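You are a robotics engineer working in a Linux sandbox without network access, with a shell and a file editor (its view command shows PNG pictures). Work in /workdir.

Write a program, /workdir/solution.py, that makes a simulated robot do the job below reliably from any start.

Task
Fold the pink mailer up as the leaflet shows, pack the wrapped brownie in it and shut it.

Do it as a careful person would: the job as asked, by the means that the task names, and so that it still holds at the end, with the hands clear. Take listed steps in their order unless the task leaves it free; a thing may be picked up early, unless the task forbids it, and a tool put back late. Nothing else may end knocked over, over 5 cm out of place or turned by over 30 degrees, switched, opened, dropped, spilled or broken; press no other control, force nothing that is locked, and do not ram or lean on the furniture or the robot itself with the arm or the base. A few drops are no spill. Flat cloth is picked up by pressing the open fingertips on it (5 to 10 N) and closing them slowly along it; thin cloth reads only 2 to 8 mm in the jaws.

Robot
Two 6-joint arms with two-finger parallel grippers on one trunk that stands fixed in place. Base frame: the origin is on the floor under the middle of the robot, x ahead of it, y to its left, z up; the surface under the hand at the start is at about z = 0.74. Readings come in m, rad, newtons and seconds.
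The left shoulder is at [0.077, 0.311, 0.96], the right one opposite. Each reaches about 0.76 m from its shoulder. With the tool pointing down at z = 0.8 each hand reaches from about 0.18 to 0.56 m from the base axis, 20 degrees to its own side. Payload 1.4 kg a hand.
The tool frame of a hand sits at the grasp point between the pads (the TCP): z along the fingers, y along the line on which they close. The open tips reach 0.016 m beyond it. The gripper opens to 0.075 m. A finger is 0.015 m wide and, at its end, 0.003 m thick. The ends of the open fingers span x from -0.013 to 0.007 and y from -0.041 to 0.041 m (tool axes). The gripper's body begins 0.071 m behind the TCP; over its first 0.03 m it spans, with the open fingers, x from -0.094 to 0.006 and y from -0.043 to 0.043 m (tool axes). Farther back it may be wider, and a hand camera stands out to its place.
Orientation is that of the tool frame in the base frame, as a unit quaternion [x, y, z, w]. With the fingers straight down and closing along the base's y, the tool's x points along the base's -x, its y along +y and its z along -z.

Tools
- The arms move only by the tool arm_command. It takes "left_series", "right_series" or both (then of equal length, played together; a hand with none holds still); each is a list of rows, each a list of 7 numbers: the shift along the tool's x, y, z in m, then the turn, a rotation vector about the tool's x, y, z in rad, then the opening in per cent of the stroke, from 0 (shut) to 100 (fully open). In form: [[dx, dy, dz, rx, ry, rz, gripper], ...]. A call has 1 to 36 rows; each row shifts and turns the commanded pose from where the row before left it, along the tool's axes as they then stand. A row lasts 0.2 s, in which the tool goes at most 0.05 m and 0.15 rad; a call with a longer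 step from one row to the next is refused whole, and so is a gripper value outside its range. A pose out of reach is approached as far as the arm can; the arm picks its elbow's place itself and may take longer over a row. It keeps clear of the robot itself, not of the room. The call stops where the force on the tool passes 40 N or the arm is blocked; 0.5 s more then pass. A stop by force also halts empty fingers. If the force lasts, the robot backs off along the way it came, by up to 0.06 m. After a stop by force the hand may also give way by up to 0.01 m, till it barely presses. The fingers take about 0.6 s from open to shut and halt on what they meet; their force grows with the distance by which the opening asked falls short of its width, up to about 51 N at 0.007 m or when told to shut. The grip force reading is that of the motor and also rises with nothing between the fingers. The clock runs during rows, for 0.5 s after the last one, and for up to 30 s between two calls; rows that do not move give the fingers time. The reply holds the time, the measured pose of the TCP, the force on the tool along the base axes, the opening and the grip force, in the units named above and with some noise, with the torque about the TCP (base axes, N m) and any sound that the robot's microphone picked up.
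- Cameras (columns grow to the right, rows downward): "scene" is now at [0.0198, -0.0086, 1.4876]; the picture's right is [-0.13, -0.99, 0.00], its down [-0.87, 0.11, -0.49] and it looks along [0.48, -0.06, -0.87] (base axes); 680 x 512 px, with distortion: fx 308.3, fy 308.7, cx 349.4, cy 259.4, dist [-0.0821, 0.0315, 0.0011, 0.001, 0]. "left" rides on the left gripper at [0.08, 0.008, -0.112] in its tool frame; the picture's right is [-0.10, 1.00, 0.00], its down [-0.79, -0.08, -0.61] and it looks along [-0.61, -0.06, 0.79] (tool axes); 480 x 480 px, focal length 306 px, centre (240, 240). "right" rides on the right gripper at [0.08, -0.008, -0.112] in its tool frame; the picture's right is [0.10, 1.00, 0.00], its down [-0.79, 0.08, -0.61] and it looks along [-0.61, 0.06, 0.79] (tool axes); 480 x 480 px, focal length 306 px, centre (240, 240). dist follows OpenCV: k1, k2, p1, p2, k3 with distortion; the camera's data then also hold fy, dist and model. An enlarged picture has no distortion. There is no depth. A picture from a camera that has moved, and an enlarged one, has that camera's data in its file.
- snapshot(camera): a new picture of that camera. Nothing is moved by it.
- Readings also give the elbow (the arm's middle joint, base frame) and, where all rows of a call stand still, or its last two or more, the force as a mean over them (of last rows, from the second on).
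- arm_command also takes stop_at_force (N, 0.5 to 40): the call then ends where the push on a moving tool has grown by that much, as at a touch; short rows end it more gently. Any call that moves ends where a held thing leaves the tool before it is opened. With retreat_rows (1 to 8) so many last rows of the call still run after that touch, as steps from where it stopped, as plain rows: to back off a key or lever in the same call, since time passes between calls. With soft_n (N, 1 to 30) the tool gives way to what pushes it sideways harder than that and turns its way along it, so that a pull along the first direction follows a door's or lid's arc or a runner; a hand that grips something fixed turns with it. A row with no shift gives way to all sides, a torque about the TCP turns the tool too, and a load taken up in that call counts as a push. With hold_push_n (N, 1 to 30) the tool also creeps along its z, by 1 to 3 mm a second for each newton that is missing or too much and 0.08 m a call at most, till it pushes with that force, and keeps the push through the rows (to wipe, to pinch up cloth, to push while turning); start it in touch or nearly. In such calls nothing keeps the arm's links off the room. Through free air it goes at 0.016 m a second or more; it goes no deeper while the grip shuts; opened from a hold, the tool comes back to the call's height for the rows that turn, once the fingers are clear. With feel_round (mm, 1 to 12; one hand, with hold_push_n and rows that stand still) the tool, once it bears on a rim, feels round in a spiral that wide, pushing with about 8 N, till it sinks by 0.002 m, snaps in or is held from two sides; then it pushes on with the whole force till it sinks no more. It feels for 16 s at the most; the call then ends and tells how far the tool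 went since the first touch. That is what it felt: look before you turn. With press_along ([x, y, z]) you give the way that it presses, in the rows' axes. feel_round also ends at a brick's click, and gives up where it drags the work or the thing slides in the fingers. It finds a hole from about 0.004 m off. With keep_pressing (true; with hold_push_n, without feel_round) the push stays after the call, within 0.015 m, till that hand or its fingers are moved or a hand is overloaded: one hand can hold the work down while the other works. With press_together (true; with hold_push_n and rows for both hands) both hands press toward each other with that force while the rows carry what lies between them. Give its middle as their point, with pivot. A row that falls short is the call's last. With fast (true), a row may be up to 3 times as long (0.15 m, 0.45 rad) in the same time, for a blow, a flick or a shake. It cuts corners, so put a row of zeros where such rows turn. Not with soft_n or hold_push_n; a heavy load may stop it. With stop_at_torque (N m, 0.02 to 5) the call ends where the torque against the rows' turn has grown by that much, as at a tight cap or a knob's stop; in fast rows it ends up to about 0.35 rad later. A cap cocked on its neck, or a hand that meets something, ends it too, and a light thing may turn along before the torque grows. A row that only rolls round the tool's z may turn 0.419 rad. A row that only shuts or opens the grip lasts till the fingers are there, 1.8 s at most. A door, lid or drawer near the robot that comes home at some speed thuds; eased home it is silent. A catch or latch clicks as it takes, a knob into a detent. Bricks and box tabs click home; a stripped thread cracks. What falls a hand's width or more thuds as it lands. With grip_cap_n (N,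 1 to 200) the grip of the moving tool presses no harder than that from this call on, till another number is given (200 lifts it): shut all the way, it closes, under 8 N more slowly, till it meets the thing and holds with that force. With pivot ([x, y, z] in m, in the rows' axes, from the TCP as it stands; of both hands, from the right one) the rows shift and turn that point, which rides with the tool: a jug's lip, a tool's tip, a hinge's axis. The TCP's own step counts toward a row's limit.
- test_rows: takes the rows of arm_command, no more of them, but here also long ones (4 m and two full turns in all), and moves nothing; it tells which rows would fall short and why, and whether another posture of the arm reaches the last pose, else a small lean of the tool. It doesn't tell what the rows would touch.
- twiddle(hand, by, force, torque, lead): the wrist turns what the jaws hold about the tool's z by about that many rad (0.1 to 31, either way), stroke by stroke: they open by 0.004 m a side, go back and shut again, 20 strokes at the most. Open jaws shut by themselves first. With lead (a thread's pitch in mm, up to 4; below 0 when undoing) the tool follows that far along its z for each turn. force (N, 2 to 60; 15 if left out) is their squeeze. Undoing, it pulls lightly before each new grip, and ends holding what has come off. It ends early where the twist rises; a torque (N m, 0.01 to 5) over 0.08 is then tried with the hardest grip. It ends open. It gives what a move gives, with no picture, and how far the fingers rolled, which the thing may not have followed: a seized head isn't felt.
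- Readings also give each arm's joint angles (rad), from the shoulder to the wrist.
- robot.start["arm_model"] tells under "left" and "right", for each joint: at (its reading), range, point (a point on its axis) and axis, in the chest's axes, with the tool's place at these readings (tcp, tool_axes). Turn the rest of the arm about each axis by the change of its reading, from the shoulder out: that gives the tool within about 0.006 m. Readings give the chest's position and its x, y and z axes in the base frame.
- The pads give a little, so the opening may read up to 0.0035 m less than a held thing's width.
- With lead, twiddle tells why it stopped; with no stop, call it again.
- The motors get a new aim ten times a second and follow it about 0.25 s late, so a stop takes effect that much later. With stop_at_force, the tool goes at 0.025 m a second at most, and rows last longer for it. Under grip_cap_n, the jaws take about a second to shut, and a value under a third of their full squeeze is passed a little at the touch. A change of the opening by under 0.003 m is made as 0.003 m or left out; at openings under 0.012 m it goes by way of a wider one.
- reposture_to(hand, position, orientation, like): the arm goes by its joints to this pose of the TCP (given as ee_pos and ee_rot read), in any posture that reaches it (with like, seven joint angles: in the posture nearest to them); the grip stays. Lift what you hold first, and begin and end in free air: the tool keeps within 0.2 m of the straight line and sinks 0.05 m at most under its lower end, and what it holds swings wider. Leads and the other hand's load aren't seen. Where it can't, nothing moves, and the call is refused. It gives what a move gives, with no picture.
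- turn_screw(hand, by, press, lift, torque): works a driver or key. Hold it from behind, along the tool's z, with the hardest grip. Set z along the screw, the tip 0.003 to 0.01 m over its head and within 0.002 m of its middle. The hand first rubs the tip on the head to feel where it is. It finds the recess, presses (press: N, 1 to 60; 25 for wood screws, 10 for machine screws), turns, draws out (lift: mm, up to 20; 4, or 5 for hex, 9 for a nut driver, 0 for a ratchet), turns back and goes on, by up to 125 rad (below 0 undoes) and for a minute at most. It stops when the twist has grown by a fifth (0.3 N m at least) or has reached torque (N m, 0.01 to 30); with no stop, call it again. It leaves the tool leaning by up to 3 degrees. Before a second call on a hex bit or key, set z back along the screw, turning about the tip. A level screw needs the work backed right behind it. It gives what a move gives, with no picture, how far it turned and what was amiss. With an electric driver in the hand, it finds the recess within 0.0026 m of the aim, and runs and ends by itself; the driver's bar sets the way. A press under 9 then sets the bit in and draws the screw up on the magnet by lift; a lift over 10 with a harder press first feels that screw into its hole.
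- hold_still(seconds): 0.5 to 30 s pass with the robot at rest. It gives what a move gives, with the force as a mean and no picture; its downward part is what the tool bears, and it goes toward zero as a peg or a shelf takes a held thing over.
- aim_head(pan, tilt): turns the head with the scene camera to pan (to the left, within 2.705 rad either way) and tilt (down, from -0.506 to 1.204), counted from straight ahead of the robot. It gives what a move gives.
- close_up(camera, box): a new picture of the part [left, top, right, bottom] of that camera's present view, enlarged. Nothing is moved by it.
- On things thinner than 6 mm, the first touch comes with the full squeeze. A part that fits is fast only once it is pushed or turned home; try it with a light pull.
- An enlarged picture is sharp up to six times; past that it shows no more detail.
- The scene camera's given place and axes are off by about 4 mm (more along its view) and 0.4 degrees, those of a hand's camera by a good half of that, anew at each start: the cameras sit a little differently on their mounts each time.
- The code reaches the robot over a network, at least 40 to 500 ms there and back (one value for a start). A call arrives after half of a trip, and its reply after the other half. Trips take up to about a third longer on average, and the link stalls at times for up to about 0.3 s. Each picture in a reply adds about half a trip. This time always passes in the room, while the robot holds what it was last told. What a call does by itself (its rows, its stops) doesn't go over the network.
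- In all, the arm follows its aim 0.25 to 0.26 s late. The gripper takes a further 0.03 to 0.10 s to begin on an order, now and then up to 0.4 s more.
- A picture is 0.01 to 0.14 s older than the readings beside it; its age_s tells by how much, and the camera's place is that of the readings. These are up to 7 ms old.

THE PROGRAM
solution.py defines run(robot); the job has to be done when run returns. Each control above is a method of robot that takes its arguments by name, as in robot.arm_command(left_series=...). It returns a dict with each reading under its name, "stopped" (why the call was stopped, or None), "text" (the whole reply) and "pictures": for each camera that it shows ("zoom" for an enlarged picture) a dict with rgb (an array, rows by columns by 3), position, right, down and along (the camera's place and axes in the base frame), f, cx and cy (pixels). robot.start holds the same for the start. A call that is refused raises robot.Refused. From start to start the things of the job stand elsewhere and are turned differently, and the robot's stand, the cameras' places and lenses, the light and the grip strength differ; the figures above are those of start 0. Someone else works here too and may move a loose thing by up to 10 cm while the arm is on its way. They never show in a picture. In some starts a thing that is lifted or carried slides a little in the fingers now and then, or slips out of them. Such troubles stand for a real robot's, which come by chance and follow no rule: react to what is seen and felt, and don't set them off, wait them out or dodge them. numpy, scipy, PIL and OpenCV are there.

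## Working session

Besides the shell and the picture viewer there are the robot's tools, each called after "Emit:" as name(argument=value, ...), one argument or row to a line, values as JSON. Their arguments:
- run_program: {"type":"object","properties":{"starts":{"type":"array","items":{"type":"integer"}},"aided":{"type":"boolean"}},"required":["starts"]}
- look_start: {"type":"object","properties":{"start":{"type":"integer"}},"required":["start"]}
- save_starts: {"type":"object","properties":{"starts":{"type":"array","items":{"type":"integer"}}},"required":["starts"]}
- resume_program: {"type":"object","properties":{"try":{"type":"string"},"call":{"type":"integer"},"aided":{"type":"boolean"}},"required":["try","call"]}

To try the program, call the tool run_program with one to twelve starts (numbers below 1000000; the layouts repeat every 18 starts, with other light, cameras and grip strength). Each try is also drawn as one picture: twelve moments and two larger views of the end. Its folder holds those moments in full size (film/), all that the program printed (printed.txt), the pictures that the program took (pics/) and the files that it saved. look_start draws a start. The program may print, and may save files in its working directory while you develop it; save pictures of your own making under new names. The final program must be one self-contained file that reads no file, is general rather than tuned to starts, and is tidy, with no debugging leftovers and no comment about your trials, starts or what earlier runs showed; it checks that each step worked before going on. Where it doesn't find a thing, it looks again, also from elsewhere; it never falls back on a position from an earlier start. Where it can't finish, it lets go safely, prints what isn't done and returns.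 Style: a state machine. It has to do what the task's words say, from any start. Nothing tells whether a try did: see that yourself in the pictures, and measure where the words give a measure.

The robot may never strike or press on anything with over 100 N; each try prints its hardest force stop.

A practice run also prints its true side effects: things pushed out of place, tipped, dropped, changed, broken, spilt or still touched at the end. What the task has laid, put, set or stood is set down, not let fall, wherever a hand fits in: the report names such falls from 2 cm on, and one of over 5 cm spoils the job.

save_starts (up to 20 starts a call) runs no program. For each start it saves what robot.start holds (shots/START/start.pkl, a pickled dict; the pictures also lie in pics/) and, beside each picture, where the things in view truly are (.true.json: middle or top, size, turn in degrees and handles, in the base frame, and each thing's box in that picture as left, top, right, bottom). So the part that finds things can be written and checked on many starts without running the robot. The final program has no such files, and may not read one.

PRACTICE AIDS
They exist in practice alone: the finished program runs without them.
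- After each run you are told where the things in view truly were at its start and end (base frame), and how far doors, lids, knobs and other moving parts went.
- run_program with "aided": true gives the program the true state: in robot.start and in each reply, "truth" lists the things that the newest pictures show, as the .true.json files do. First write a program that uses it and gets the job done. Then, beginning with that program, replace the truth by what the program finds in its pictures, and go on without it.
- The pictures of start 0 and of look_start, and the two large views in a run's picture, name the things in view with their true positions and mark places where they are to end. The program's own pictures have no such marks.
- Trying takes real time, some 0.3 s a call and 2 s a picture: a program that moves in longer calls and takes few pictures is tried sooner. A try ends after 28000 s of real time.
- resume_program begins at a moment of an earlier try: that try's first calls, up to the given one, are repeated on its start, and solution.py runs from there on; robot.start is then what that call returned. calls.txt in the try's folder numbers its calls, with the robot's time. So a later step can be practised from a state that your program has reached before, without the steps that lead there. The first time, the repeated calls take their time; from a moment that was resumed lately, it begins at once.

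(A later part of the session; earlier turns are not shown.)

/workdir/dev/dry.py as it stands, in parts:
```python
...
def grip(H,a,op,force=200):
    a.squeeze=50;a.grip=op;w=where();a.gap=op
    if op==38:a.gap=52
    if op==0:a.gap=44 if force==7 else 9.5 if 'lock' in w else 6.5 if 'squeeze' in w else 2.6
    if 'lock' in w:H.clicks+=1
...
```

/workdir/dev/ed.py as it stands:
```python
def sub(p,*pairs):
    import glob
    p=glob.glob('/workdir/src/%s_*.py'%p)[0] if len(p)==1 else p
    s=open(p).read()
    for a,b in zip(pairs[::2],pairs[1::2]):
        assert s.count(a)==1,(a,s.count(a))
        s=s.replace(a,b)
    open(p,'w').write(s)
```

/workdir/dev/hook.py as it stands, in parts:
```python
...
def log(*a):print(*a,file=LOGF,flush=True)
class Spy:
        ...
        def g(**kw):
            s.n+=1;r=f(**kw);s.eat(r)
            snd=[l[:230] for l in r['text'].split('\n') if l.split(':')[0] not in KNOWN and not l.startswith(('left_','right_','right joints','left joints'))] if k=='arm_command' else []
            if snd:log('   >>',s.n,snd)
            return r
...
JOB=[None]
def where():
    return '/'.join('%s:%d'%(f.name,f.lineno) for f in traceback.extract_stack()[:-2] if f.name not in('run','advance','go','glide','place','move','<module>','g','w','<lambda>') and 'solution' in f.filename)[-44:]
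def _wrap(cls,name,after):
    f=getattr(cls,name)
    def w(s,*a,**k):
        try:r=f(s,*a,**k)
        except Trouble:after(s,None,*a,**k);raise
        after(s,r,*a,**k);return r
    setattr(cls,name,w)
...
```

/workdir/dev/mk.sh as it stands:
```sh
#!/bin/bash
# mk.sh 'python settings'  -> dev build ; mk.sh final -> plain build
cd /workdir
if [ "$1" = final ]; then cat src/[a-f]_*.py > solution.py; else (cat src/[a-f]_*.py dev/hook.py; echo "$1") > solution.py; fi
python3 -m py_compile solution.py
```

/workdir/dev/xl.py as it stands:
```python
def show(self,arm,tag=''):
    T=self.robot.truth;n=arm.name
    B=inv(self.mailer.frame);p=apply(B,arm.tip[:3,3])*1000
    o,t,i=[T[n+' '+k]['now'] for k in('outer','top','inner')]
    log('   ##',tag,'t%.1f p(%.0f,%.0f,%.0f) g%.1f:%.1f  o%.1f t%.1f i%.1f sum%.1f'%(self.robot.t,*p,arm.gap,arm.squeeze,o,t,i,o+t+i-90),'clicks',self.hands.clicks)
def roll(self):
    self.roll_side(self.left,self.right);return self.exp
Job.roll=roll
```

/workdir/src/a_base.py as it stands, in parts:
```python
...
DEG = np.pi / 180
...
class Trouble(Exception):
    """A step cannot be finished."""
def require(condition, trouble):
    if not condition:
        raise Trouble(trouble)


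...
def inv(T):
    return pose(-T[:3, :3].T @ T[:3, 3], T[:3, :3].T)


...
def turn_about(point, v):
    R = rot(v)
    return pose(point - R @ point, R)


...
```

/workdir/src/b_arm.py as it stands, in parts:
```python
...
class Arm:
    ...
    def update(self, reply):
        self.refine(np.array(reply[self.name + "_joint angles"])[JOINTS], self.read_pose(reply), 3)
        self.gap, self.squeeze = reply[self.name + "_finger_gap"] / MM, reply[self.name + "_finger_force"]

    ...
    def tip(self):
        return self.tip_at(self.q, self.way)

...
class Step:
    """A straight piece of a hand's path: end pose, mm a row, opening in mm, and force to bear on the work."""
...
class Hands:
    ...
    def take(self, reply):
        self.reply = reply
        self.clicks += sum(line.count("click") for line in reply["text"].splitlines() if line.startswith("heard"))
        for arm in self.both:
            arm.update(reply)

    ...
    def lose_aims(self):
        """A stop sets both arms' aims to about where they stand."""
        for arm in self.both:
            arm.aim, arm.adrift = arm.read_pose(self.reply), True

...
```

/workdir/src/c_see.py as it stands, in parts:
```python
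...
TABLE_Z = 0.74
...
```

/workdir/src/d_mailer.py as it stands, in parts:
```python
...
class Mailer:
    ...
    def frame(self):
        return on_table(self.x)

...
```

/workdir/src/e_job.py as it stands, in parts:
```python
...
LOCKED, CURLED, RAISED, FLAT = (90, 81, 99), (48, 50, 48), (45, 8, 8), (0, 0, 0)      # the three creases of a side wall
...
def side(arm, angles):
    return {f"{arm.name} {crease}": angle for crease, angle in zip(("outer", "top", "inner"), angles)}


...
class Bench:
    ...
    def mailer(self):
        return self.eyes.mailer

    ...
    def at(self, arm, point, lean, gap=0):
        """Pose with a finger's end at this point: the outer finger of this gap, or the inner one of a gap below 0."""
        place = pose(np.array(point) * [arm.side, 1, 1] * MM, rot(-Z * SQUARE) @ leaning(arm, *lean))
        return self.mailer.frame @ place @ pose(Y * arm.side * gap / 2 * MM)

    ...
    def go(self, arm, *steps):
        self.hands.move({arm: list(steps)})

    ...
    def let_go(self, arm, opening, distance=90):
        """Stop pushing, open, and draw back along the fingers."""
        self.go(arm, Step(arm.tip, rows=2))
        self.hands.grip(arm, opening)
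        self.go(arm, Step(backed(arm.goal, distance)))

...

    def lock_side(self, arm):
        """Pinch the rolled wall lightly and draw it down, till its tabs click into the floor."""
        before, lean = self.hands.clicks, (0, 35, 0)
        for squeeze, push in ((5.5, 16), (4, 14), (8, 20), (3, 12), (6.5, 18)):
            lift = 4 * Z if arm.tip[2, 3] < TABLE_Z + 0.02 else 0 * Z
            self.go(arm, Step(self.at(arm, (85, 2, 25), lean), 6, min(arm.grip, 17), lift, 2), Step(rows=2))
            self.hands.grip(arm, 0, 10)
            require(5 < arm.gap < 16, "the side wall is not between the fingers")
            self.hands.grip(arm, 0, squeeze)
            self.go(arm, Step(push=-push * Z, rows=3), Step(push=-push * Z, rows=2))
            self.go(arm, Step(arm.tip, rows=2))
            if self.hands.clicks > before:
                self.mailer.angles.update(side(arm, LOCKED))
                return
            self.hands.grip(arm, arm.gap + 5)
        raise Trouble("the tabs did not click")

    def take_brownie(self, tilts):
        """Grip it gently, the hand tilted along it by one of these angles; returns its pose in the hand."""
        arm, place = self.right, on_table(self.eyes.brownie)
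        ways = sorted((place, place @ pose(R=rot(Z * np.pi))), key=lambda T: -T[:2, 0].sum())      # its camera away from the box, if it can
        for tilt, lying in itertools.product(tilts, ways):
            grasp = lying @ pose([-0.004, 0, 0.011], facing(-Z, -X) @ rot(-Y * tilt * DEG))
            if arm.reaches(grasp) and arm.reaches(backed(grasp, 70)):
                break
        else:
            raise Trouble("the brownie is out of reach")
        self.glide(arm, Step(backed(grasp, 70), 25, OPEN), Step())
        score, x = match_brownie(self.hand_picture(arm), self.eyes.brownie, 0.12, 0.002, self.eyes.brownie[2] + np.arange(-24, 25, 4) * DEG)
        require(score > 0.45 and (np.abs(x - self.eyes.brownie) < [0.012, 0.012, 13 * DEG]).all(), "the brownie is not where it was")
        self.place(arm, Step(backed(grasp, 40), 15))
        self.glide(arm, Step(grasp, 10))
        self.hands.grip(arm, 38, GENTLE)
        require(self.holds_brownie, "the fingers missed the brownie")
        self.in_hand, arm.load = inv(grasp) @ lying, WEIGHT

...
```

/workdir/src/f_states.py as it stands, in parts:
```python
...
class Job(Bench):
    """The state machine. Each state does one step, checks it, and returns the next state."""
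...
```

Emit:
resume_program(
  try="083_start7",
  call=243,
  aided=true,
)

```text
start 7: the program ran to its end; ended at 729 s after 22 calls; force stops 0; side effects: mailer right side is still touched; mailer right inner is still touched; mailer left side is still touched; mailer left inner is still touched; picture: runs/084_start7/film.png
truly, at the start (base frame, m): pink mailer middle [0.411, 0.009, 0.741], turned -97.0 degrees; wrapped brownie middle [0.539, -0.218, 0.754], turned -10.0 degrees; pink mailer inside top [0.414, 0.008, 0.743], turned -97.0 degrees; pink mailer left front ear middle [0.341, 0.128, 0.741], turned to -0.0 degrees (shut 90.0, open 0.0); pink mailer front wall middle [0.326, 0.02, 0.741], turned to 0.0 degrees (shut 90.0, open 0.0); pink mailer left outer wall middle [0.425, 0.125, 0.741], turned to -0.0 degrees (shut 90.0, open 0.0); pink mailer left wall top middle [0.43, 0.157, 0.741], turned to 0.0 degrees (shut 90.0, open 0.0); pink mailer left inner wall middle [0.434, 0.189, 0.741], turned to 0.0 degrees (shut 90.0, open 0.0); pink mailer left back ear middle [0.508, 0.107, 0.741], turned to 0.0 degrees (shut 90.0, open 0.0); pink mailer right front ear middle [0.313, -0.089, 0.741], turned to -0.0 degrees (shut 90.0, open 0.0); pink mailer back wall middle [0.495, -0.002, 0.741], turned to -0.0 degrees (shut 90.0, open 0.0); pink mailer right outer wall middle [0.396, -0.108, 0.741], turned to -0.0 degrees (shut 90.0, open 0.0); pink mailer right wall top middle [0.391, -0.14, 0.741], turned to 0.0 degrees (shut 90.0, open 0.0); pink mailer left lid wing middle [0.592, 0.085, 0.741], turned to 0.0 degrees (shut 90.0, open 0.0); pink mailer right back ear middle [0.48, -0.111, 0.741], turned to 0.0 degrees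 (shut 90.0, open 0.0); pink mailer lid middle [0.579, -0.013, 0.741], turned to -0.0 degrees (shut 90.0, open 0.0)
truly, at the end (base frame, m): pink mailer middle [0.395, -0.006, 0.742], turned -90.0 degrees; wrapped brownie middle [0.539, -0.218, 0.754], turned -10.0 degrees; pink mailer inside top [0.399, -0.006, 0.743], turned -90.0 degrees; pink mailer right inner wall middle [0.395, -0.088, 0.772], turned to 97.9 degrees (shut 90.0, open 0.0); pink mailer right outer wall middle [0.395, -0.094, 0.771], turned to 90.4 degrees (shut 90.0, open 0.0); pink mailer left inner wall middle [0.395, 0.075, 0.773], turned to 104.0 degrees (shut 90.0, open 0.0); pink mailer left outer wall middle [0.395, 0.082, 0.771], turned to 90.2 degrees (shut 90.0, open 0.0); pink mailer left wall top middle [0.395, 0.078, 0.8], turned to 76.3 degrees (shut 90.0, open 0.0); pink mailer left front ear middle [0.363, 0.079, 0.77], turned to 89.7 degrees (shut 90.0, open 0.0); pink mailer right front ear middle [0.362, -0.091, 0.77], turned to 89.8 degrees (shut 90.0, open 0.0); pink mailer right wall top middle [0.395, -0.091, 0.8], turned to 82.6 degrees (shut 90.0, open 0.0); pink mailer right back ear middle [0.428, -0.091, 0.77], turned to 89.8 degrees (shut 90.0, open 0.0); pink mailer left back ear middle [0.428, 0.078, 0.77], turned to 89.7 degrees (shut 90.0, open 0.0); pink mailer front wall middle [0.338, -0.006, 0.77], turned to 88.2 degrees (shut 90.0, open 0.0); pink mailer left lid wing middle [0.458, 0.092, 0.855], turned to -0.2 degrees (shut 90.0, open 0.0); pink mailer back wall middle [0.453, -0.007, 0.771], turned to 87.3 degrees (shut 90.0, open 0.0)
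truly, parts that move: pink mailer left front ear turns from 90 (shut) to 0 (open) degrees: -0 at the start, -0 to 91.3 on the way, 89.7 at the end; pink mailer front wall turns from 90 (shut) to 0 (open) degrees: 0 at the start, 0 to 89 on the way, 88.2 at the end; pink mailer left outer wall turns from 90 (shut) to 0 (open) degrees: -0 at the start, -0 to 90.5 on the way, 90.2 at the end; pink mailer left wall top turns from 90 (shut) to 0 (open) degrees: 0 at the start, 0 to 99.5 on the way, 76.3 at the end; pink mailer left inner wall turns from 90 (shut) to 0 (open) degrees: 0 at the start, -0.1 to 110.2 on the way, 104 at the end; pink mailer left back ear turns from 90 (shut) to 0 (open) degrees: 0 at the start, 0 to 90.1 on the way, 89.7 at the end; pink mailer right front ear turns from 90 (shut) to 0 (open) degrees: -0 at the start, -0 to 89.9 on the way, 89.8 at the end; pink mailer back wall turns from 90 (shut) to 0 (open) degrees: -0 at the start, -0 to 88.2 on the way, 87.3 at the end
exp@243 265
```

```bash
cd /workdir; grep -E "##|>>|==|restored" runs/084*/log.txt
```

```text
restored /workdir/state/exp_243_693.6_266979775678.pkl 0.0000
== exp call 243 t 693.6
   ## rolled t693.6 p(-80,-7,26) g14.7:2.1  o89.3 t72.8 i99.7 sum171.8 clicks 2
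   ## g9.5 t695.4 p(-83,-5,27) g9.0:22.9  o90.4 t70.4 i109.7 sum180.5 clicks 2
   ## wait t697.2 p(-83,-4,28) g10.2:3.4  o89.9 t69.3 i109.3 sum178.5 clicks 2
   ## g9.5 t698.7 p(-82,-3,29) g9.9:6.0  o90.4 t68.6 i110.2 sum179.2 clicks 2
   ## g14.0 t700.2 p(-83,-3,29) g13.8:0.7  o89.6 t70.1 i105.2 sum174.9 clicks 2
   ## wait t702.0 p(-83,-3,29) g13.8:0.2  o89.6 t70.1 i105.2 sum174.9 clicks 2
   >> 249 ['stopped in row 1 (left hand): the held thing left the tool; the commanded pose is now the measured one']
   ## g9.0 t704.1 p(-83,-3,28) g10.2:3.1  o89.9 t69.3 i109.3 sum178.5 clicks 2
   ## wait t705.8 p(-84,-3,28) g8.6:57.5  o90.4 t74.5 i105.8 sum180.7 clicks 2
   ## g9.0 t707.2 p(-83,-3,29) g8.6:57.1  o90.4 t74.4 i105.8 sum180.6 clicks 2
   ## g14.0 t708.4 p(-83,-3,29) g13.4:0.1  o89.7 t74.9 i104.2 sum178.8 clicks 2
   >> 253 ['stopped in row 1 (left hand): the held thing left the tool; the commanded pose is now the measured one']
   ## g8.7 t709.8 p(-83,-3,29) g8.6:56.4  o90.4 t75.6 i104.7 sum180.7 clicks 2
   ## wait t711.5 p(-83,-3,29) g8.6:57.3  o90.4 t75.6 i104.7 sum180.7 clicks 2
   ## g8.2 t712.6 p(-84,-3,29) g8.6:57.0  o90.4 t75.5 i104.8 sum180.7 clicks 2
   ## wait t714.3 p(-84,-3,29) g8.6:56.4  o90.4 t75.5 i104.8 sum180.7 clicks 2
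   ## g9.0 t716.2 p(-84,-3,29) g9.6:2.5  o90.2 t76.1 i104.1 sum180.4 clicks 2
   ## wait t718.0 p(-84,-3,29) g9.6:2.4  o90.2 t76.2 i104.1 sum180.5 clicks 2
   ## g14.0 t719.1 p(-84,-3,29) g14.4:0.0  o89.7 t76.2 i102.9 sum178.8 clicks 2
   ## g10.5 t720.3 p(-84,-3,29) g10.6:0.7  o89.7 t76.3 i102.8 sum178.8 clicks 2
   ## wait t722.1 p(-84,-3,29) g10.6:0.6  o89.7 t76.3 i102.8 sum178.8 clicks 2
   ## g14.0 t723.1 p(-84,-3,29) g13.4:0.1  o89.7 t76.4 i102.7 sum178.8 clicks 2
   >> 263 ['stopped in row 1 (left hand): the held thing left the tool; the commanded pose is now the measured one']
   ## g8.8 t724.4 p(-84,-2,29) g8.6:56.9  o90.4 t76.6 i103.8 sum180.8 clicks 2
   ## slid t726.6 p(-86,-8,21) g9.0:57.0  o90.4 t77.6 i102.7 sum180.7 clicks 2
   ## end t728.6 p(-84,-2,29) g8.6:56.6  o90.2 t76.4 i104.0 sum180.6 clicks 2
```

```bash
cd /workdir && cat > dev/x.py <<'E'
def exp(self):
    arm=self.left;H=self.hands;S=lambda t:show(self,arm,t);lean=(0,35,0)
    def G(g,n=1):
        arm.grip=g;H.take(self.robot.arm_command(left_series=[[0]*6+[g/.75]]*n));S('g%.1f'%g)
        if H.reply['stopped']:H.lose_aims()
    S('rolled')
    for k in range(7):
        G(19)
        self.go(arm,Step(self.at(arm,(85,2,24),lean),6,push=4*Z*(arm.tip[2,3]<TABLE_Z+.02),rows=2),Step(rows=2));S('up')
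        G([8.8,8.8,8.8,8.5,8.5,9.1,9.1][k],5)
        self.go(arm,Step(push=-18*Z,rows=3),Step(push=-18*Z,rows=2));S('slid')
        self.go(arm,Step(arm.tip,rows=2))
Job.exp=exp;FORCE='exp'
E
dev/mk.sh "$(cat dev/xl.py dev/x.py)"
```

```text
(no output)
```

Emit:
resume_program(
  try="083_start7",
  call=243,
  aided=true,
)

```text
start 7: the program ran to its end; ended at 754 s after 35 calls; force stops 0; side effects: mailer is still touched; mailer right side is still touched; mailer right inner is still touched; mailer left side is still touched; mailer left inner is still touched; picture: runs/085_start7/film.png
truly, at the start (base frame, m): pink mailer middle [0.411, 0.009, 0.741], turned -97.0 degrees; wrapped brownie middle [0.539, -0.218, 0.754], turned -10.0 degrees; pink mailer inside top [0.414, 0.008, 0.743], turned -97.0 degrees; pink mailer left front ear middle [0.341, 0.128, 0.741], turned to -0.0 degrees (shut 90.0, open 0.0); pink mailer front wall middle [0.326, 0.02, 0.741], turned to 0.0 degrees (shut 90.0, open 0.0); pink mailer left outer wall middle [0.425, 0.125, 0.741], turned to -0.0 degrees (shut 90.0, open 0.0); pink mailer left wall top middle [0.43, 0.157, 0.741], turned to 0.0 degrees (shut 90.0, open 0.0); pink mailer left inner wall middle [0.434, 0.189, 0.741], turned to 0.0 degrees (shut 90.0, open 0.0); pink mailer left back ear middle [0.508, 0.107, 0.741], turned to 0.0 degrees (shut 90.0, open 0.0); pink mailer right front ear middle [0.313, -0.089, 0.741], turned to -0.0 degrees (shut 90.0, open 0.0); pink mailer back wall middle [0.495, -0.002, 0.741], turned to -0.0 degrees (shut 90.0, open 0.0); pink mailer right outer wall middle [0.396, -0.108, 0.741], turned to -0.0 degrees (shut 90.0, open 0.0); pink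 mailer right wall top middle [0.391, -0.14, 0.741], turned to 0.0 degrees (shut 90.0, open 0.0); pink mailer left lid wing middle [0.592, 0.085, 0.741], turned to 0.0 degrees (shut 90.0, open 0.0); pink mailer right back ear middle [0.48, -0.111, 0.741], turned to 0.0 degrees (shut 90.0, open 0.0); pink mailer lid middle [0.579, -0.013, 0.741], turned to -0.0 degrees (shut 90.0, open 0.0)
truly, at the end (base frame, m): pink mailer middle [0.392, -0.004, 0.741], turned -89.0 degrees; wrapped brownie middle [0.539, -0.218, 0.754], turned -10.0 degrees; pink mailer inside top [0.396, -0.004, 0.743], turned -89.0 degrees; pink mailer right inner wall middle [0.393, -0.086, 0.772], turned to 97.9 degrees (shut 90.0, open 0.0); pink mailer right outer wall middle [0.393, -0.093, 0.771], turned to 90.1 degrees (shut 90.0, open 0.0); pink mailer left front ear middle [0.36, 0.08, 0.769], turned to 89.5 degrees (shut 90.0, open 0.0); pink mailer left outer wall middle [0.391, 0.084, 0.771], turned to 89.6 degrees (shut 90.0, open 0.0); pink mailer left inner wall middle [0.392, 0.078, 0.771], turned to 91.9 degrees (shut 90.0, open 0.0); pink mailer right front ear middle [0.361, -0.09, 0.77], turned to 89.7 degrees (shut 90.0, open 0.0); pink mailer right wall top middle [0.393, -0.089, 0.8], turned to 82.5 degrees (shut 90.0, open 0.0); pink mailer right back ear middle [0.425, -0.089, 0.77], turned to 89.7 degrees (shut 90.0, open 0.0); pink mailer left wall top middle [0.392, 0.081, 0.8], turned to 88.5 degrees (shut 90.0, open 0.0); pink mailer front wall middle [0.335, -0.005, 0.77], turned to 89.2 degrees (shut 90.0, open 0.0); pink mailer right lid wing middle [0.452, -0.102, 0.855], turned to 1.2 degrees (shut 90.0, open 0.0); pink mailer back wall middle [0.449, -0.004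, 0.771], turned to 89.1 degrees (shut 90.0, open 0.0); pink mailer left lid wing middle [0.45, 0.095, 0.855], turned to -0.2 degrees (shut 90.0, open 0.0)
truly, parts that move: pink mailer left front ear turns from 90 (shut) to 0 (open) degrees: -0 at the start, -0 to 90.3 on the way, 89.5 at the end; pink mailer front wall turns from 90 (shut) to 0 (open) degrees: 0 at the start, 0 to 89.2 on the way, 89.2 at the end; pink mailer left outer wall turns from 90 (shut) to 0 (open) degrees: -0 at the start, -0 to 90.2 on the way, 89.6 at the end; pink mailer left wall top turns from 90 (shut) to 0 (open) degrees: 0 at the start, 0 to 88.5 on the way, 88.5 at the end; pink mailer left inner wall turns from 90 (shut) to 0 (open) degrees: 0 at the start, 0 to 109.4 on the way, 91.9 at the end; pink mailer left back ear turns from 90 (shut) to 0 (open) degrees: 0 at the start, 0 to 0 on the way, 0 at the end; pink mailer right front ear turns from 90 (shut) to 0 (open) degrees: -0 at the start, -0 to 89.9 on the way, 89.7 at the end; pink mailer back wall turns from 90 (shut) to 0 (open) degrees: -0 at the start, -0 to 89.1 on the way, 89.1 at the end
exp@243 278
```

```bash
cd /workdir; grep -E "##|>>|==|restored" runs/085*/log.txt
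```

```text
restored /workdir/state/exp_243_693.6_266979775678.pkl 0.0000
== exp call 243 t 693.6
   ## rolled t693.6 p(-80,-7,26) g14.7:2.1  o89.3 t72.8 i99.7 sum171.8 clicks 2
   ## g19.0 t694.9 p(-79,-7,27) g18.9:1.2  o88.8 t73.2 i93.7 sum165.7 clicks 2
   ## up t697.2 p(-80,-2,25) g18.9:0.5  o88.9 t78.4 i89.1 sum166.4 clicks 2
   >> 246 ['stopped in row 3 (left hand): the held thing left the tool; the commanded pose is now the measured one']
   ## g8.8 t699.2 p(-84,-1,25) g8.6:57.3  o89.9 t70.7 i109.4 sum180.0 clicks 2
   ## slid t701.2 p(-86,-7,20) g8.6:56.6  o89.9 t71.2 i109.0 sum180.1 clicks 2
   ## g19.0 t704.2 p(-84,0,25) g19.5:0.1  o89.7 t75.3 i103.7 sum178.7 clicks 2
   ## up t706.1 p(-86,1,26) g19.5:0.1  o89.7 t76.0 i103.1 sum178.8 clicks 2
   >> 251 ['stopped in row 3 (left hand): the held thing left the tool; the commanded pose is now the measured one']
   ## g8.8 t707.9 p(-86,2,26) g8.6:57.3  o90.1 t76.4 i103.9 sum180.4 clicks 2
   ## slid t710.0 p(-86,-3,23) g8.6:56.7  o90.2 t76.4 i103.9 sum180.5 clicks 2
   ## g19.0 t713.2 p(-85,2,26) g18.6:0.1  o89.7 t76.5 i102.6 sum178.8 clicks 2
   ## up t715.0 p(-84,3,26) g18.6:0.1  o89.7 t76.8 i102.3 sum178.8 clicks 2
   >> 256 ['stopped in row 3 (left hand): the held thing left the tool; the commanded pose is now the measured one']
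   ## g8.8 t716.9 p(-85,3,27) g8.6:56.6  o90.1 t77.5 i102.8 sum180.4 clicks 2
   ## slid t718.9 p(-86,-2,23) g8.6:56.9  o90.2 t77.5 i102.9 sum180.6 clicks 2
   ## g19.0 t721.5 p(-87,-2,23) g18.6:0.0  o89.6 t77.5 i101.7 sum178.8 clicks 2
   ## up t723.2 p(-83,1,23) g18.6:0.0  o89.6 t77.5 i101.6 sum178.7 clicks 2
   ## g8.5 t725.4 p(-83,1,23) g9.0:33.0  o90.2 t78.4 i101.9 sum180.5 clicks 2
   ## slid t727.4 p(-85,-3,20) g9.0:33.2  o90.0 t78.6 i101.8 sum180.4 clicks 2
   ## g19.0 t730.0 p(-85,-2,21) g18.9:0.0  o89.6 t78.4 i100.7 sum178.7 clicks 2
   ## up t731.8 p(-84,-1,23) g18.9:0.0  o89.6 t78.4 i100.7 sum178.7 clicks 2
   ## g8.5 t733.6 p(-84,-1,23) g9.3:8.7  o89.9 t78.8 i101.5 sum180.2 clicks 2
   >> 267 ['heard: click, click']
   ## slid t735.4 p(-86,-5,19) g9.3:9.3  o89.9 t80.5 i99.8 sum180.2 clicks 4
   ## g19.0 t737.8 p(-86,-5,18) g19.2:0.1  o89.6 t80.4 i98.8 sum178.8 clicks 4
   ## up t739.6 p(-80,8,34) g19.2:0.0  o89.6 t80.4 i98.8 sum178.8 clicks 4
   ## g9.1 t741.6 p(-84,9,34) g9.6:5.3  o89.6 t81.3 i98.8 sum179.7 clicks 4
   ## slid t743.6 p(-86,-7,7) g9.6:5.3  o89.6 t86.1 i94.3 sum180.0 clicks 4
   ## g19.0 t746.5 p(-84,-4,9) g19.5:0.0  o89.5 t85.7 i93.6 sum178.8 clicks 4
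   ## up t748.7 p(-83,9,32) g19.5:0.0  o89.5 t85.7 i93.6 sum178.8 clicks 4
   ## g9.1 t750.5 p(-84,9,32) g9.6:4.8  o90.0 t86.1 i94.1 sum180.2 clicks 4
   ## slid t752.6 p(-87,-12,3) g9.6:3.7  o89.6 t88.5 i91.9 sum180.0 clicks 4
```

```bash
cd /workdir && cat > dev/x.py <<'E'
def exp(self):
    arm=self.left;H=self.hands
    def S(t):
        R=inv(self.mailer.frame)@arm.tip;z=R[:3,2]
        show(self,arm,t+' out%.1f tilt%.1f'%(np.arctan2(-z[0]*arm.side,-z[2])/DEG,self.robot.truth['box']['tilt']))
    S('rolled')
    for k in range(2):
        self.go(arm,Step(self.at(arm,(85,2,20),(7,30,0)),6,19,4*Z*(arm.tip[2,3]<TABLE_Z+.016),2),Step(rows=2));S('ready')
        H.grip(arm,0);S('clamp')
        p=arm.tip[:3,3];ax=self.mailer.frame[:3,1]*arm.side;T=arm.tip
        for a in (8,16,22):
            self.go(arm,Step(turn_about(p,-ax*a*DEG)@T,6,push=-10*Z,rows=3));S('rock%d'%a)
        self.go(arm,Step(turn_about(p,-ax*7*DEG)@T,6,rows=3));S('back')
        H.grip(arm,19);S('open')
Job.exp=exp;FORCE='exp'
E
dev/mk.sh "$(cat dev/xl.py dev/x.py)"
```

```text
(no output)
```

Emit:
resume_program(
  try="083_start7",
  call=243,
  aided=true,
)

```text
start 7: the program ran to its end; ended at 722 s after 14 calls; force stops 0; side effects: mailer right side is still touched; mailer right inner is still touched; mailer left side is still touched; mailer left inner is still touched; picture: runs/086_start7/film.png
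truly, at the start (base frame, m): pink mailer middle [0.411, 0.009, 0.741], turned -97.0 degrees; wrapped brownie middle [0.539, -0.218, 0.754], turned -10.0 degrees; pink mailer inside top [0.414, 0.008, 0.743], turned -97.0 degrees; pink mailer left front ear middle [0.341, 0.128, 0.741], turned to -0.0 degrees (shut 90.0, open 0.0); pink mailer front wall middle [0.326, 0.02, 0.741], turned to 0.0 degrees (shut 90.0, open 0.0); pink mailer left outer wall middle [0.425, 0.125, 0.741], turned to -0.0 degrees (shut 90.0, open 0.0); pink mailer left wall top middle [0.43, 0.157, 0.741], turned to 0.0 degrees (shut 90.0, open 0.0); pink mailer left inner wall middle [0.434, 0.189, 0.741], turned to 0.0 degrees (shut 90.0, open 0.0); pink mailer left back ear middle [0.508, 0.107, 0.741], turned to 0.0 degrees (shut 90.0, open 0.0); pink mailer right front ear middle [0.313, -0.089, 0.741], turned to -0.0 degrees (shut 90.0, open 0.0); pink mailer back wall middle [0.495, -0.002, 0.741], turned to -0.0 degrees (shut 90.0, open 0.0); pink mailer right outer wall middle [0.396, -0.108, 0.741], turned to -0.0 degrees (shut 90.0, open 0.0); pink mailer right wall top middle [0.391, -0.14, 0.741], turned to 0.0 degrees (shut 90.0, open 0.0); pink mailer left lid wing middle [0.592, 0.085, 0.741], turned to 0.0 degrees (shut 90.0, open 0.0); pink mailer right back ear middle [0.48, -0.111, 0.741], turned to 0.0 degrees (shut 90.0, open 0.0); pink mailer lid middle [0.579, -0.013, 0.741], turned to -0.0 degrees (shut 90.0, open 0.0)
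truly, at the end (base frame, m): pink mailer middle [0.39, 0.015, 0.743], turned -89.0 degrees; wrapped brownie middle [0.539, -0.218, 0.754], turned -10.0 degrees; pink mailer inside top [0.394, 0.015, 0.744], turned -89.0 degrees; pink mailer right inner wall middle [0.392, -0.067, 0.772], turned to 97.8 degrees (shut 90.0, open 0.0); pink mailer right outer wall middle [0.392, -0.074, 0.771], turned to 89.6 degrees (shut 90.0, open 0.0); pink mailer left outer wall middle [0.388, 0.103, 0.772], turned to 89.0 degrees (shut 90.0, open 0.0); pink mailer left inner wall middle [0.388, 0.09, 0.777], turned to 106.0 degrees (shut 90.0, open 0.0); pink mailer left front ear middle [0.355, 0.099, 0.772], turned to 89.4 degrees (shut 90.0, open 0.0); pink mailer right front ear middle [0.36, -0.071, 0.771], turned to 89.5 degrees (shut 90.0, open 0.0); pink mailer left wall top middle [0.388, 0.1, 0.803], turned to 59.8 degrees (shut 90.0, open 0.0); pink mailer right wall top middle [0.392, -0.071, 0.8], turned to 82.6 degrees (shut 90.0, open 0.0); pink mailer right back ear middle [0.425, -0.07, 0.77], turned to 89.5 degrees (shut 90.0, open 0.0); pink mailer front wall middle [0.332, 0.013, 0.771], turned to 88.0 degrees (shut 90.0, open 0.0); pink mailer left lid wing middle [0.45, 0.114, 0.857], turned to -0.2 degrees (shut 90.0, open 0.0); pink mailer right lid wing middle [0.454, -0.083, 0.855], turned to 1.2 degrees (shut 90.0, open 0.0); pink mailer back wall middle [0.448, 0.016, 0.771], turned to 87.8 degrees (shut 90.0, open 0.0)
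truly, parts that move: pink mailer left front ear turns from 90 (shut) to 0 (open) degrees: -0 at the start, -0 to 89.9 on the way, 89.4 at the end; pink mailer front wall turns from 90 (shut) to 0 (open) degrees: 0 at the start, 0 to 88.9 on the way, 88 at the end; pink mailer left outer wall turns from 90 (shut) to 0 (open) degrees: -0 at the start, -0 to 90.4 on the way, 89 at the end; pink mailer left wall top turns from 90 (shut) to 0 (open) degrees: 0 at the start, 0 to 77.9 on the way, 59.8 at the end; pink mailer left inner wall turns from 90 (shut) to 0 (open) degrees: 0 at the start, 0 to 119.1 on the way, 106 at the end; pink mailer left back ear turns from 90 (shut) to 0 (open) degrees: 0 at the start, 0 to 0 on the way, 0 at the end; pink mailer right front ear turns from 90 (shut) to 0 (open) degrees: -0 at the start, -0 to 89.9 on the way, 89.5 at the end; pink mailer back wall turns from 90 (shut) to 0 (open) degrees: -0 at the start, -0 to 87.8 on the way, 87.8 at the end
exp@243 257
```

```bash
cd /workdir; grep -E "##|>>|==|restored|Error" runs/086*/log.txt
```

```text
restored /workdir/state/exp_243_693.6_266979775678.pkl 0.0000
== exp call 243 t 693.6
   ## rolled out0.4 tilt0.0 t693.6 p(-80,-7,26) g14.7:2.1  o89.3 t72.8 i99.7 sum171.8 clicks 2
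   ## ready out7.6 tilt0.0 t696.4 p(-81,-1,21) g17.9:0.8  o89.0 t77.9 i90.8 sum167.7 clicks 2
   ## clamp out7.6 tilt0.0 t698.1 p(-82,-1,21) g12.8:50.8  o89.4 t71.4 i102.9 sum173.7 clicks 2
   ## rock8 out-0.4 tilt0.0 t700.5 p(-85,-3,19) g8.6:43.3  o90.3 t75.8 i104.5 sum180.6 clicks 2
   ## rock16 out-3.0 tilt0.0 t702.1 p(-85,-3,19) g9.0:44.2  o90.4 t77.3 i103.1 sum180.8 clicks 2
   ## rock22 out-3.0 tilt0.0 t703.6 p(-85,-3,19) g9.0:44.7  o90.4 t77.4 i103.0 sum180.8 clicks 2
   ## back out5.9 tilt1.0 t706.5 p(-98,-6,21) g10.2:51.5  o89.8 t69.8 i109.8 sum179.4 clicks 2
   ## open out9.4 tilt0.0 t708.1 p(-93,-5,22) g19.2:0.2  o88.8 t71.0 i95.6 sum165.4 clicks 2
   ## ready out15.6 tilt0.0 t710.9 p(-95,-5,20) g17.6:49.3  o89.0 t75.4 i95.0 sum169.4 clicks 2
   ## clamp out15.5 tilt1.0 t712.3 p(-95,-5,21) g17.3:49.1  o89.0 t75.9 i94.6 sum169.5 clicks 2
   ## rock8 out16.3 tilt1.0 t714.1 p(-97,-6,20) g17.6:50.7  o89.0 t73.3 i96.5 sum168.8 clicks 2
   ## rock16 out10.8 tilt0.0 t716.0 p(-97,-7,19) g15.4:38.0  o89.1 t75.6 i95.3 sum170.0 clicks 2
   ## rock22 out3.6 tilt0.0 t717.9 p(-98,-6,18) g10.2:52.0  o89.7 t69.9 i108.1 sum177.7 clicks 2
   ## back out13.9 tilt1.0 t720.6 p(-105,-6,21) g15.7:56.7  o89.9 t51.7 i119.1 sum170.7 clicks 2
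   ## open out18.2 tilt0.0 t722.0 p(-101,-7,23) g20.5:8.6  o89.0 t59.8 i106.0 sum164.8 clicks 2
```

```bash
cd /workdir && cut -c1-220 runs/086*/log.txt | grep -v "##"; grep -n "out of reach" -r runs/0[78]*/log.txt | head -5
```

```text
restored /workdir/state/exp_243_693.6_266979775678.pkl 0.0000
== exp call 243 t 693.6
244 exp:1839 L(-81,-1,21) m(4,-3,1) g18 box(394,-6,741,-90,0) brownie(539,-218,754,-10,0) front=89 back=88 RFE=90 RBE=90 RO=90 RT=83 RI=98 LFE=89 LBE=89? LO=89 LT=78 LI=91
245 exp:1840 L(-82,-1,21) m(3,-3,1) g13:51 LT=71 LI=103
246 exp:1843 L(-85,-3,19) m(-2,-2,-2) g9:43 F10.0/12 LT=76
247 exp:1843 L(-85,-3,19) m(-3,-2,-2) g9:44 F10.0/15 
248 exp:1843 L(-85,-3,19) m(-3,-2,-2) g9:45 F10.0/16 
249 exp:1844 L(-98,-6,21) m(-15,-5,-0) g10:52 box(391,8,743,-89,1) LT=70 LI=110
250 exp:1845 L(-93,-5,22) m(-11,-5,1) g19 box(391,6,742,-89,0) LI=96
251 exp:1839 L(-95,-5,20) m(-10,-7,0) g18:49 LT=75
252 exp:1840 L(-95,-5,21) m(-10,-7,1) g17:49 box(392,8,742,-89,1) 
253 exp:1843 L(-97,-6,20) m(-2,-1,-1) g18:51 F10.0/17 LT=73
254 exp:1843 L(-97,-7,19) m(-2,-2,-2) g15:38 F10.0/11 LT=76
255 exp:1843 L(-98,-6,18) m(-3,-2,-2) g10:52 F10.0/12 LT=70 LI=108
256 exp:1844 L(-105,-6,21) m(-10,-1,1) g16:57 box(392,17,744,-88,1) LT=52 LI=119
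257 exp:1845 L(-101,-7,23) m(-6,-2,2) g20:9 box(390,15,743,-89,0) LT=60 LI=106
```

```bash
cd /workdir && cat > dev/x.py <<'E'
def exp(self):
    arm=self.left;H=self.hands
    def S(t):
        R=inv(self.mailer.frame)@arm.tip;z=R[:3,2]
        show(self,arm,t+' out%.1f tilt%.1f'%(np.arctan2(-z[0]*arm.side,-z[2])/DEG,self.robot.truth['box']['tilt']))
    S('rolled')
    self.go(arm,Step(self.at(arm,(85,2,20),(7,30,0)),6,19,4*Z*(arm.tip[2,3]<TABLE_Z+.016),2),Step(rows=2));S('ready')
    H.grip(arm,0);S('clamp')
    p=arm.tip[:3,3];ax=self.mailer.frame[:3,1]*arm.side;T=arm.tip
    for a in (8,16,22):
        self.go(arm,Step(turn_about(p,-ax*a*DEG)@T,6,push=-10*Z,rows=3));S('rock%d'%a)
        log('##',[l for l in H.reply['text'].split('\n') if not l.startswith(('right','chest'))], arm.planned*1000,arm.chain.low*1000,arm.chain.high*1000)
    H.grip(arm,19);S('open')
Job.exp=exp;FORCE='exp'
E
dev/mk.sh "$(cat dev/xl.py dev/x.py)"
```

```text
(no output)
```

Emit:
resume_program(
  try="083_start7",
  call=243,
  aided=true,
)

```text
start 7: the program ran to its end; ended at 706 s after 6 calls; force stops 0; side effects: mailer is still touched; mailer right side is still touched; mailer right inner is still touched; mailer left inner is still touched; picture: runs/087_start7/film.png
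truly, at the start (base frame, m): pink mailer middle [0.411, 0.009, 0.741], turned -97.0 degrees; wrapped brownie middle [0.539, -0.218, 0.754], turned -10.0 degrees; pink mailer inside top [0.414, 0.008, 0.743], turned -97.0 degrees; pink mailer left front ear middle [0.341, 0.128, 0.741], turned to -0.0 degrees (shut 90.0, open 0.0); pink mailer front wall middle [0.326, 0.02, 0.741], turned to 0.0 degrees (shut 90.0, open 0.0); pink mailer left outer wall middle [0.425, 0.125, 0.741], turned to -0.0 degrees (shut 90.0, open 0.0); pink mailer left wall top middle [0.43, 0.157, 0.741], turned to 0.0 degrees (shut 90.0, open 0.0); pink mailer left inner wall middle [0.434, 0.189, 0.741], turned to 0.0 degrees (shut 90.0, open 0.0); pink mailer left back ear middle [0.508, 0.107, 0.741], turned to 0.0 degrees (shut 90.0, open 0.0); pink mailer right front ear middle [0.313, -0.089, 0.741], turned to -0.0 degrees (shut 90.0, open 0.0); pink mailer back wall middle [0.495, -0.002, 0.741], turned to -0.0 degrees (shut 90.0, open 0.0); pink mailer right outer wall middle [0.396, -0.108, 0.741], turned to -0.0 degrees (shut 90.0, open 0.0); pink mailer right wall top middle [0.391, -0.14, 0.741], turned to 0.0 degrees (shut 90.0, open 0.0); pink mailer left lid wing middle [0.592, 0.085, 0.741], turned to 0.0 degrees (shut 90.0, open 0.0); pink mailer right back ear middle [0.48, -0.111, 0.741], turned to 0.0 degrees (shut 90.0, open 0.0); pink mailer lid middle [0.579, -0.013, 0.741], turned to -0.0 degrees (shut 90.0, open 0.0)
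truly, at the end (base frame, m): pink mailer middle [0.394, -0.006, 0.741], turned -90.0 degrees; wrapped brownie middle [0.539, -0.218, 0.754], turned -10.0 degrees; pink mailer inside top [0.398, -0.006, 0.743], turned -90.0 degrees; pink mailer right inner wall middle [0.394, -0.088, 0.772], turned to 97.8 degrees (shut 90.0, open 0.0); pink mailer right outer wall middle [0.394, -0.094, 0.771], turned to 90.4 degrees (shut 90.0, open 0.0); pink mailer left front ear middle [0.362, 0.079, 0.77], turned to 89.5 degrees (shut 90.0, open 0.0); pink mailer right front ear middle [0.362, -0.091, 0.77], turned to 89.8 degrees (shut 90.0, open 0.0); pink mailer left outer wall middle [0.395, 0.083, 0.771], turned to 89.6 degrees (shut 90.0, open 0.0); pink mailer left inner wall middle [0.395, 0.076, 0.772], turned to 98.8 degrees (shut 90.0, open 0.0); pink mailer right wall top middle [0.394, -0.09, 0.8], turned to 82.7 degrees (shut 90.0, open 0.0); pink mailer right back ear middle [0.427, -0.091, 0.77], turned to 89.9 degrees (shut 90.0, open 0.0); pink mailer left wall top middle [0.395, 0.079, 0.8], turned to 81.3 degrees (shut 90.0, open 0.0); pink mailer front wall middle [0.337, -0.006, 0.77], turned to 88.4 degrees (shut 90.0, open 0.0); pink mailer back wall middle [0.452, -0.006, 0.771], turned to 87.9 degrees (shut 90.0, open 0.0); pink mailer right lid wing middle [0.455, -0.104, 0.855], turned to 1.3 degrees (shut 90.0, open 0.0); pink mailer left lid wing middle [0.456, 0.092, 0.855], turned to -0.3 degrees (shut 90.0, open 0.0)
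truly, parts that move: pink mailer left front ear turns from 90 (shut) to 0 (open) degrees: -0 at the start, -0 to 89.9 on the way, 89.5 at the end; pink mailer front wall turns from 90 (shut) to 0 (open) degrees: 0 at the start, 0 to 88.9 on the way, 88.4 at the end; pink mailer left outer wall turns from 90 (shut) to 0 (open) degrees: -0 at the start, -0 to 90.4 on the way, 89.6 at the end; pink mailer left wall top turns from 90 (shut) to 0 (open) degrees: 0 at the start, 0 to 81.3 on the way, 81.3 at the end; pink mailer left inner wall turns from 90 (shut) to 0 (open) degrees: 0 at the start, 0 to 103 on the way, 98.8 at the end; pink mailer left back ear turns from 90 (shut) to 0 (open) degrees: 0 at the start, 0 to 0 on the way, 0 at the end; pink mailer right front ear turns from 90 (shut) to 0 (open) degrees: -0 at the start, -0 to 89.9 on the way, 89.8 at the end; pink mailer back wall turns from 90 (shut) to 0 (open) degrees: -0 at the start, -0 to 87.9 on the way, 87.9 at the end
exp@243 249
```

```bash
cd /workdir; grep -E "##|>>|==|restored|Error" runs/087*/log.txt
```

```text
restored /workdir/state/exp_243_693.6_266979775678.pkl 0.0000
== exp call 243 t 693.6
   ## rolled out0.4 tilt0.0 t693.6 p(-80,-7,26) g14.7:2.1  o89.3 t72.8 i99.7 sum171.8 clicks 2
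   ## ready out7.6 tilt0.0 t696.4 p(-81,-1,21) g17.9:0.9  o89.0 t78.0 i90.7 sum167.7 clicks 2
   ## clamp out7.6 tilt0.0 t698.2 p(-82,-1,22) g12.5:50.9  o89.4 t71.4 i103.0 sum173.8 clicks 2
   ## rock8 out-0.3 tilt0.0 t700.5 p(-85,-3,20) g8.6:53.3  o90.4 t77.8 i102.6 sum180.8 clicks 2
## ['t: 700.5', 'left_ee_pos: [0.3831, 0.0772, 0.7749]', 'left_ee_rot: [0.012, 0.968, 0.01, 0.251]', 'left_force: [-4.9, 6.0, 9.8]', 'left_wrist_torque: [-0.38, -0.13, 0.05]', 'left_finger_gap: 0.0086', 'left_finger_force: 53.3', 'left_joint angles: [0.677, 0.529, 0.0, 2.066, 0.147, 1.89, 0.588]', 'left_elbow: [0.1791, 0.204, 1.1878]', "left joints allow a turn about the tool's z of: [0.175, -1.396]", 'head pan, tilt: [-0.002, 1.119]'] [ 683.2  530.  2056.1  150.8 1898.4  591.8] [-2583.1 -1535.9    34.9 -1535.9    34.9 -2059.5] [3019.4 2059.5 3054.3 1535.9 3106.7 2059.5]
   ## rock16 out-3.0 tilt0.0 t702.3 p(-85,-3,20) g9.0:54.1  o90.4 t79.1 i101.3 sum180.8 clicks 2
## ['t: 702.3', 'left_ee_pos: [0.3832, 0.0764, 0.775]', 'left_ee_rot: [0.002, 0.969, 0.028, 0.246]', 'left_force: [-6.0, 10.3, 11.0]', 'left_wrist_torque: [-1.05, -0.41, -0.21]', 'left_finger_gap: 0.009', 'left_finger_force: 54.1', 'left_joint angles: [0.689, 0.548, 0.0, 2.025, 0.206, 1.923, 0.623]', 'left_elbow: [0.1819, 0.1999, 1.1849]', "left joints allow a turn about the tool's z of: [0.0, -1.396]", 'head pan, tilt: [-0.002, 1.119]'] [ 735.   591.7 1944.4  293.9 2016.4  605.4] [-2583.1 -1535.9    34.9 -1535.9    34.9 -2059.5] [3019.4 2059.5 3054.3 1535.9 3106.7 2059.5]
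   ## rock22 out-3.1 tilt0.0 t703.8 p(-85,-3,19) g9.0:54.1  o90.4 t79.2 i101.2 sum180.8 clicks 2
## ['t: 703.8', 'left_ee_pos: [0.3833, 0.0764, 0.7751]', 'left_ee_rot: [0.0, 0.969, 0.029, 0.246]', 'left_force: [-5.2, 9.8, 11.7]', 'left_wrist_torque: [-1.0, -0.22, -0.12]', 'left_finger_gap: 0.009', 'left_finger_force: 54.1', 'left_joint angles: [0.691, 0.55, 0.0, 2.023, 0.208, 1.923, 0.623]', 'left_elbow: [0.1821, 0.1988, 1.185]', "left joints allow a turn about the tool's z of: [0.0, -1.396]", 'head pan, tilt: [-0.002, 1.119]'] [ 770.5  648.4 1853.6  404.8 2100.2  618.8] [-2583.1 -1535.9    34.9 -1535.9    34.9 -2059.5] [3019.4 2059.5 3054.3 1535.9 3106.7 2059.5]
   >> 249 ['heard: click, click']
   ## open out-4.8 tilt0.0 t705.4 p(-89,-14,6) g18.9:0.0  o89.6 t81.3 i98.8 sum179.7 clicks 4
```

```bash
cd /workdir && python3 - <<'E'
exec(open('dev/ed.py').read())
s=open('src/e_job.py').read()
a=s.index('    def lock_side');b=s.index('    def take_brownie')
s=s[:a]+'''    def lock_side(self, arm):
        """Clamp the rolled wall and rock the hand inward: that draws the inner half down, till its tabs click into the floor."""
        before = self.hands.clicks
        for out in (2, 4, 0, 6, -3, 4):
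            self.go(arm, Step(self.at(arm, (85, 2, 20), (out, 32, 0)), 6, min(arm.grip, 18), rows=2), Step(rows=2))
            self.hands.grip(arm, 0)
            require(5 < arm.gap < 16, "the side wall is not between the fingers")
            rocked = turn_about(arm.tip[:3, 3], -self.mailer.frame[:3, 1] * arm.side * 17 * DEG) @ arm.tip
            self.go(arm, Step(arm.tip, push=-10 * Z, rows=2), Step(rocked, 8, push=-10 * Z), Step(push=-10 * Z, rows=2), Step(rows=2))
            self.hands.grip(arm, 22)
            if self.hands.clicks > before:
                self.mailer.angles.update(side(arm, LOCKED))
                return
        raise Trouble("the tabs did not click")

'''+s[b:]
open('src/e_job.py','w').write(s)
E
cat >> dev/xl.py <<'E'
def _sh(H,arms):
    J=JOB[0]
    if 'lock_side' in where():
        for arm in arms:
            z=(inv(J.mailer.frame)@arm.tip)[:3,2];g=(inv(J.mailer.frame)@arm.goal)[:3,2]
            show(J,arm,'out%.1f/%.1f tilt%.1f'%(np.arctan2(-z[0]*arm.side,-z[2])/DEG,np.arctan2(-g[0]*arm.side,-g[2])/DEG,J.robot.truth['box']['tilt']))
_wrap(Hands,'move',lambda H,r,paths:_sh(H,paths))
_wrap(Hands,'grip',lambda H,r,arm,*a:_sh(H,[arm]))
E
cat > dev/x.py <<'E'
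def exp(self):
    self.let_go(self.right,24,80)
    self.go(self.right, Step(self.at(self.right, (200, -30, 130), (30, 15, 60)), 25))
    self.lock_side(self.left)
    self.go(self.left,Step(self.at(self.left,(85,5,22),(0,38,0)),6),Step(rows=2))
Job.exp=exp;FORCE='exp'
E
dev/mk.sh "$(cat dev/xl.py dev/x.py)"
```

```text
(no output)
```

Emit:
resume_program(
  try="083_start7",
  call=243,
  aided=true,
)

```text
start 7: the program ran to its end; ended at 725 s after 13 calls; force stops 0; side effects: none; picture: runs/088_start7/film.png
truly, at the start (base frame, m): pink mailer middle [0.411, 0.009, 0.741], turned -97.0 degrees; wrapped brownie middle [0.539, -0.218, 0.754], turned -10.0 degrees; pink mailer inside top [0.414, 0.008, 0.743], turned -97.0 degrees; pink mailer left front ear middle [0.341, 0.128, 0.741], turned to -0.0 degrees (shut 90.0, open 0.0); pink mailer front wall middle [0.326, 0.02, 0.741], turned to 0.0 degrees (shut 90.0, open 0.0); pink mailer left outer wall middle [0.425, 0.125, 0.741], turned to -0.0 degrees (shut 90.0, open 0.0); pink mailer left wall top middle [0.43, 0.157, 0.741], turned to 0.0 degrees (shut 90.0, open 0.0); pink mailer left inner wall middle [0.434, 0.189, 0.741], turned to 0.0 degrees (shut 90.0, open 0.0); pink mailer left back ear middle [0.508, 0.107, 0.741], turned to 0.0 degrees (shut 90.0, open 0.0); pink mailer right front ear middle [0.313, -0.089, 0.741], turned to -0.0 degrees (shut 90.0, open 0.0); pink mailer back wall middle [0.495, -0.002, 0.741], turned to -0.0 degrees (shut 90.0, open 0.0); pink mailer right outer wall middle [0.396, -0.108, 0.741], turned to -0.0 degrees (shut 90.0, open 0.0); pink mailer right wall top middle [0.391, -0.14, 0.741], turned to 0.0 degrees (shut 90.0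, open 0.0); pink mailer left lid wing middle [0.592, 0.085, 0.741], turned to 0.0 degrees (shut 90.0, open 0.0); pink mailer right back ear middle [0.48, -0.111, 0.741], turned to 0.0 degrees (shut 90.0, open 0.0); pink mailer lid middle [0.579, -0.013, 0.741], turned to -0.0 degrees (shut 90.0, open 0.0)
truly, at the end (base frame, m): pink mailer middle [0.408, -0.01, 0.741], turned -94.0 degrees; wrapped brownie middle [0.539, -0.218, 0.754], turned -10.0 degrees; pink mailer inside top [0.412, -0.011, 0.743], turned -94.0 degrees; pink mailer left front ear middle [0.383, 0.077, 0.769], turned to 89.5 degrees (shut 90.0, open 0.0); pink mailer left outer wall middle [0.415, 0.078, 0.771], turned to 89.5 degrees (shut 90.0, open 0.0); pink mailer left inner wall middle [0.414, 0.071, 0.772], turned to 94.9 degrees (shut 90.0, open 0.0); pink mailer left wall top middle [0.415, 0.075, 0.8], turned to 84.4 degrees (shut 90.0, open 0.0); pink mailer front wall middle [0.352, -0.006, 0.77], turned to 89.3 degrees (shut 90.0, open 0.0); pink mailer left lid wing middle [0.474, 0.083, 0.855], turned to -0.2 degrees (shut 90.0, open 0.0); pink mailer back wall middle [0.465, -0.014, 0.771], turned to 89.3 degrees (shut 90.0, open 0.0); pink mailer right lid wing middle [0.459, -0.113, 0.855], turned to 1.2 degrees (shut 90.0, open 0.0); pink mailer lid middle [0.467, -0.015, 0.854], turned to -0.4 degrees (shut 90.0, open 0.0); pink mailer right wall top middle [0.402, -0.095, 0.8], turned to 82.4 degrees (shut 90.0, open 0.0); pink mailer right outer wall middle [0.402, -0.099, 0.771], turned to 89.6 degrees (shut 90.0, open 0.0); pink mailer right inner wall middle [0.403, -0.092, 0.772], turned to 96.9 degrees (shut 90.0, open 0.0); pink mailer right back ear middle [0.434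, -0.098, 0.769], turned to 89.5 degrees (shut 90.0, open 0.0)
truly, parts that move: pink mailer left front ear turns from 90 (shut) to 0 (open) degrees: -0 at the start, -0 to 89.9 on the way, 89.5 at the end; pink mailer front wall turns from 90 (shut) to 0 (open) degrees: 0 at the start, 0 to 89.3 on the way, 89.3 at the end; pink mailer left outer wall turns from 90 (shut) to 0 (open) degrees: -0 at the start, -0 to 90.4 on the way, 89.5 at the end; pink mailer left wall top turns from 90 (shut) to 0 (open) degrees: 0 at the start, 0 to 84.4 on the way, 84.4 at the end; pink mailer left inner wall turns from 90 (shut) to 0 (open) degrees: 0 at the start, 0 to 107.3 on the way, 94.9 at the end; pink mailer left back ear turns from 90 (shut) to 0 (open) degrees: 0 at the start, 0 to 0 on the way, 0 at the end; pink mailer right front ear turns from 90 (shut) to 0 (open) degrees: -0 at the start, -0 to 89.9 on the way, 89.5 at the end; pink mailer back wall turns from 90 (shut) to 0 (open) degrees: -0 at the start, -0 to 89.3 on the way, 89.3 at the end
exp@243 256
```

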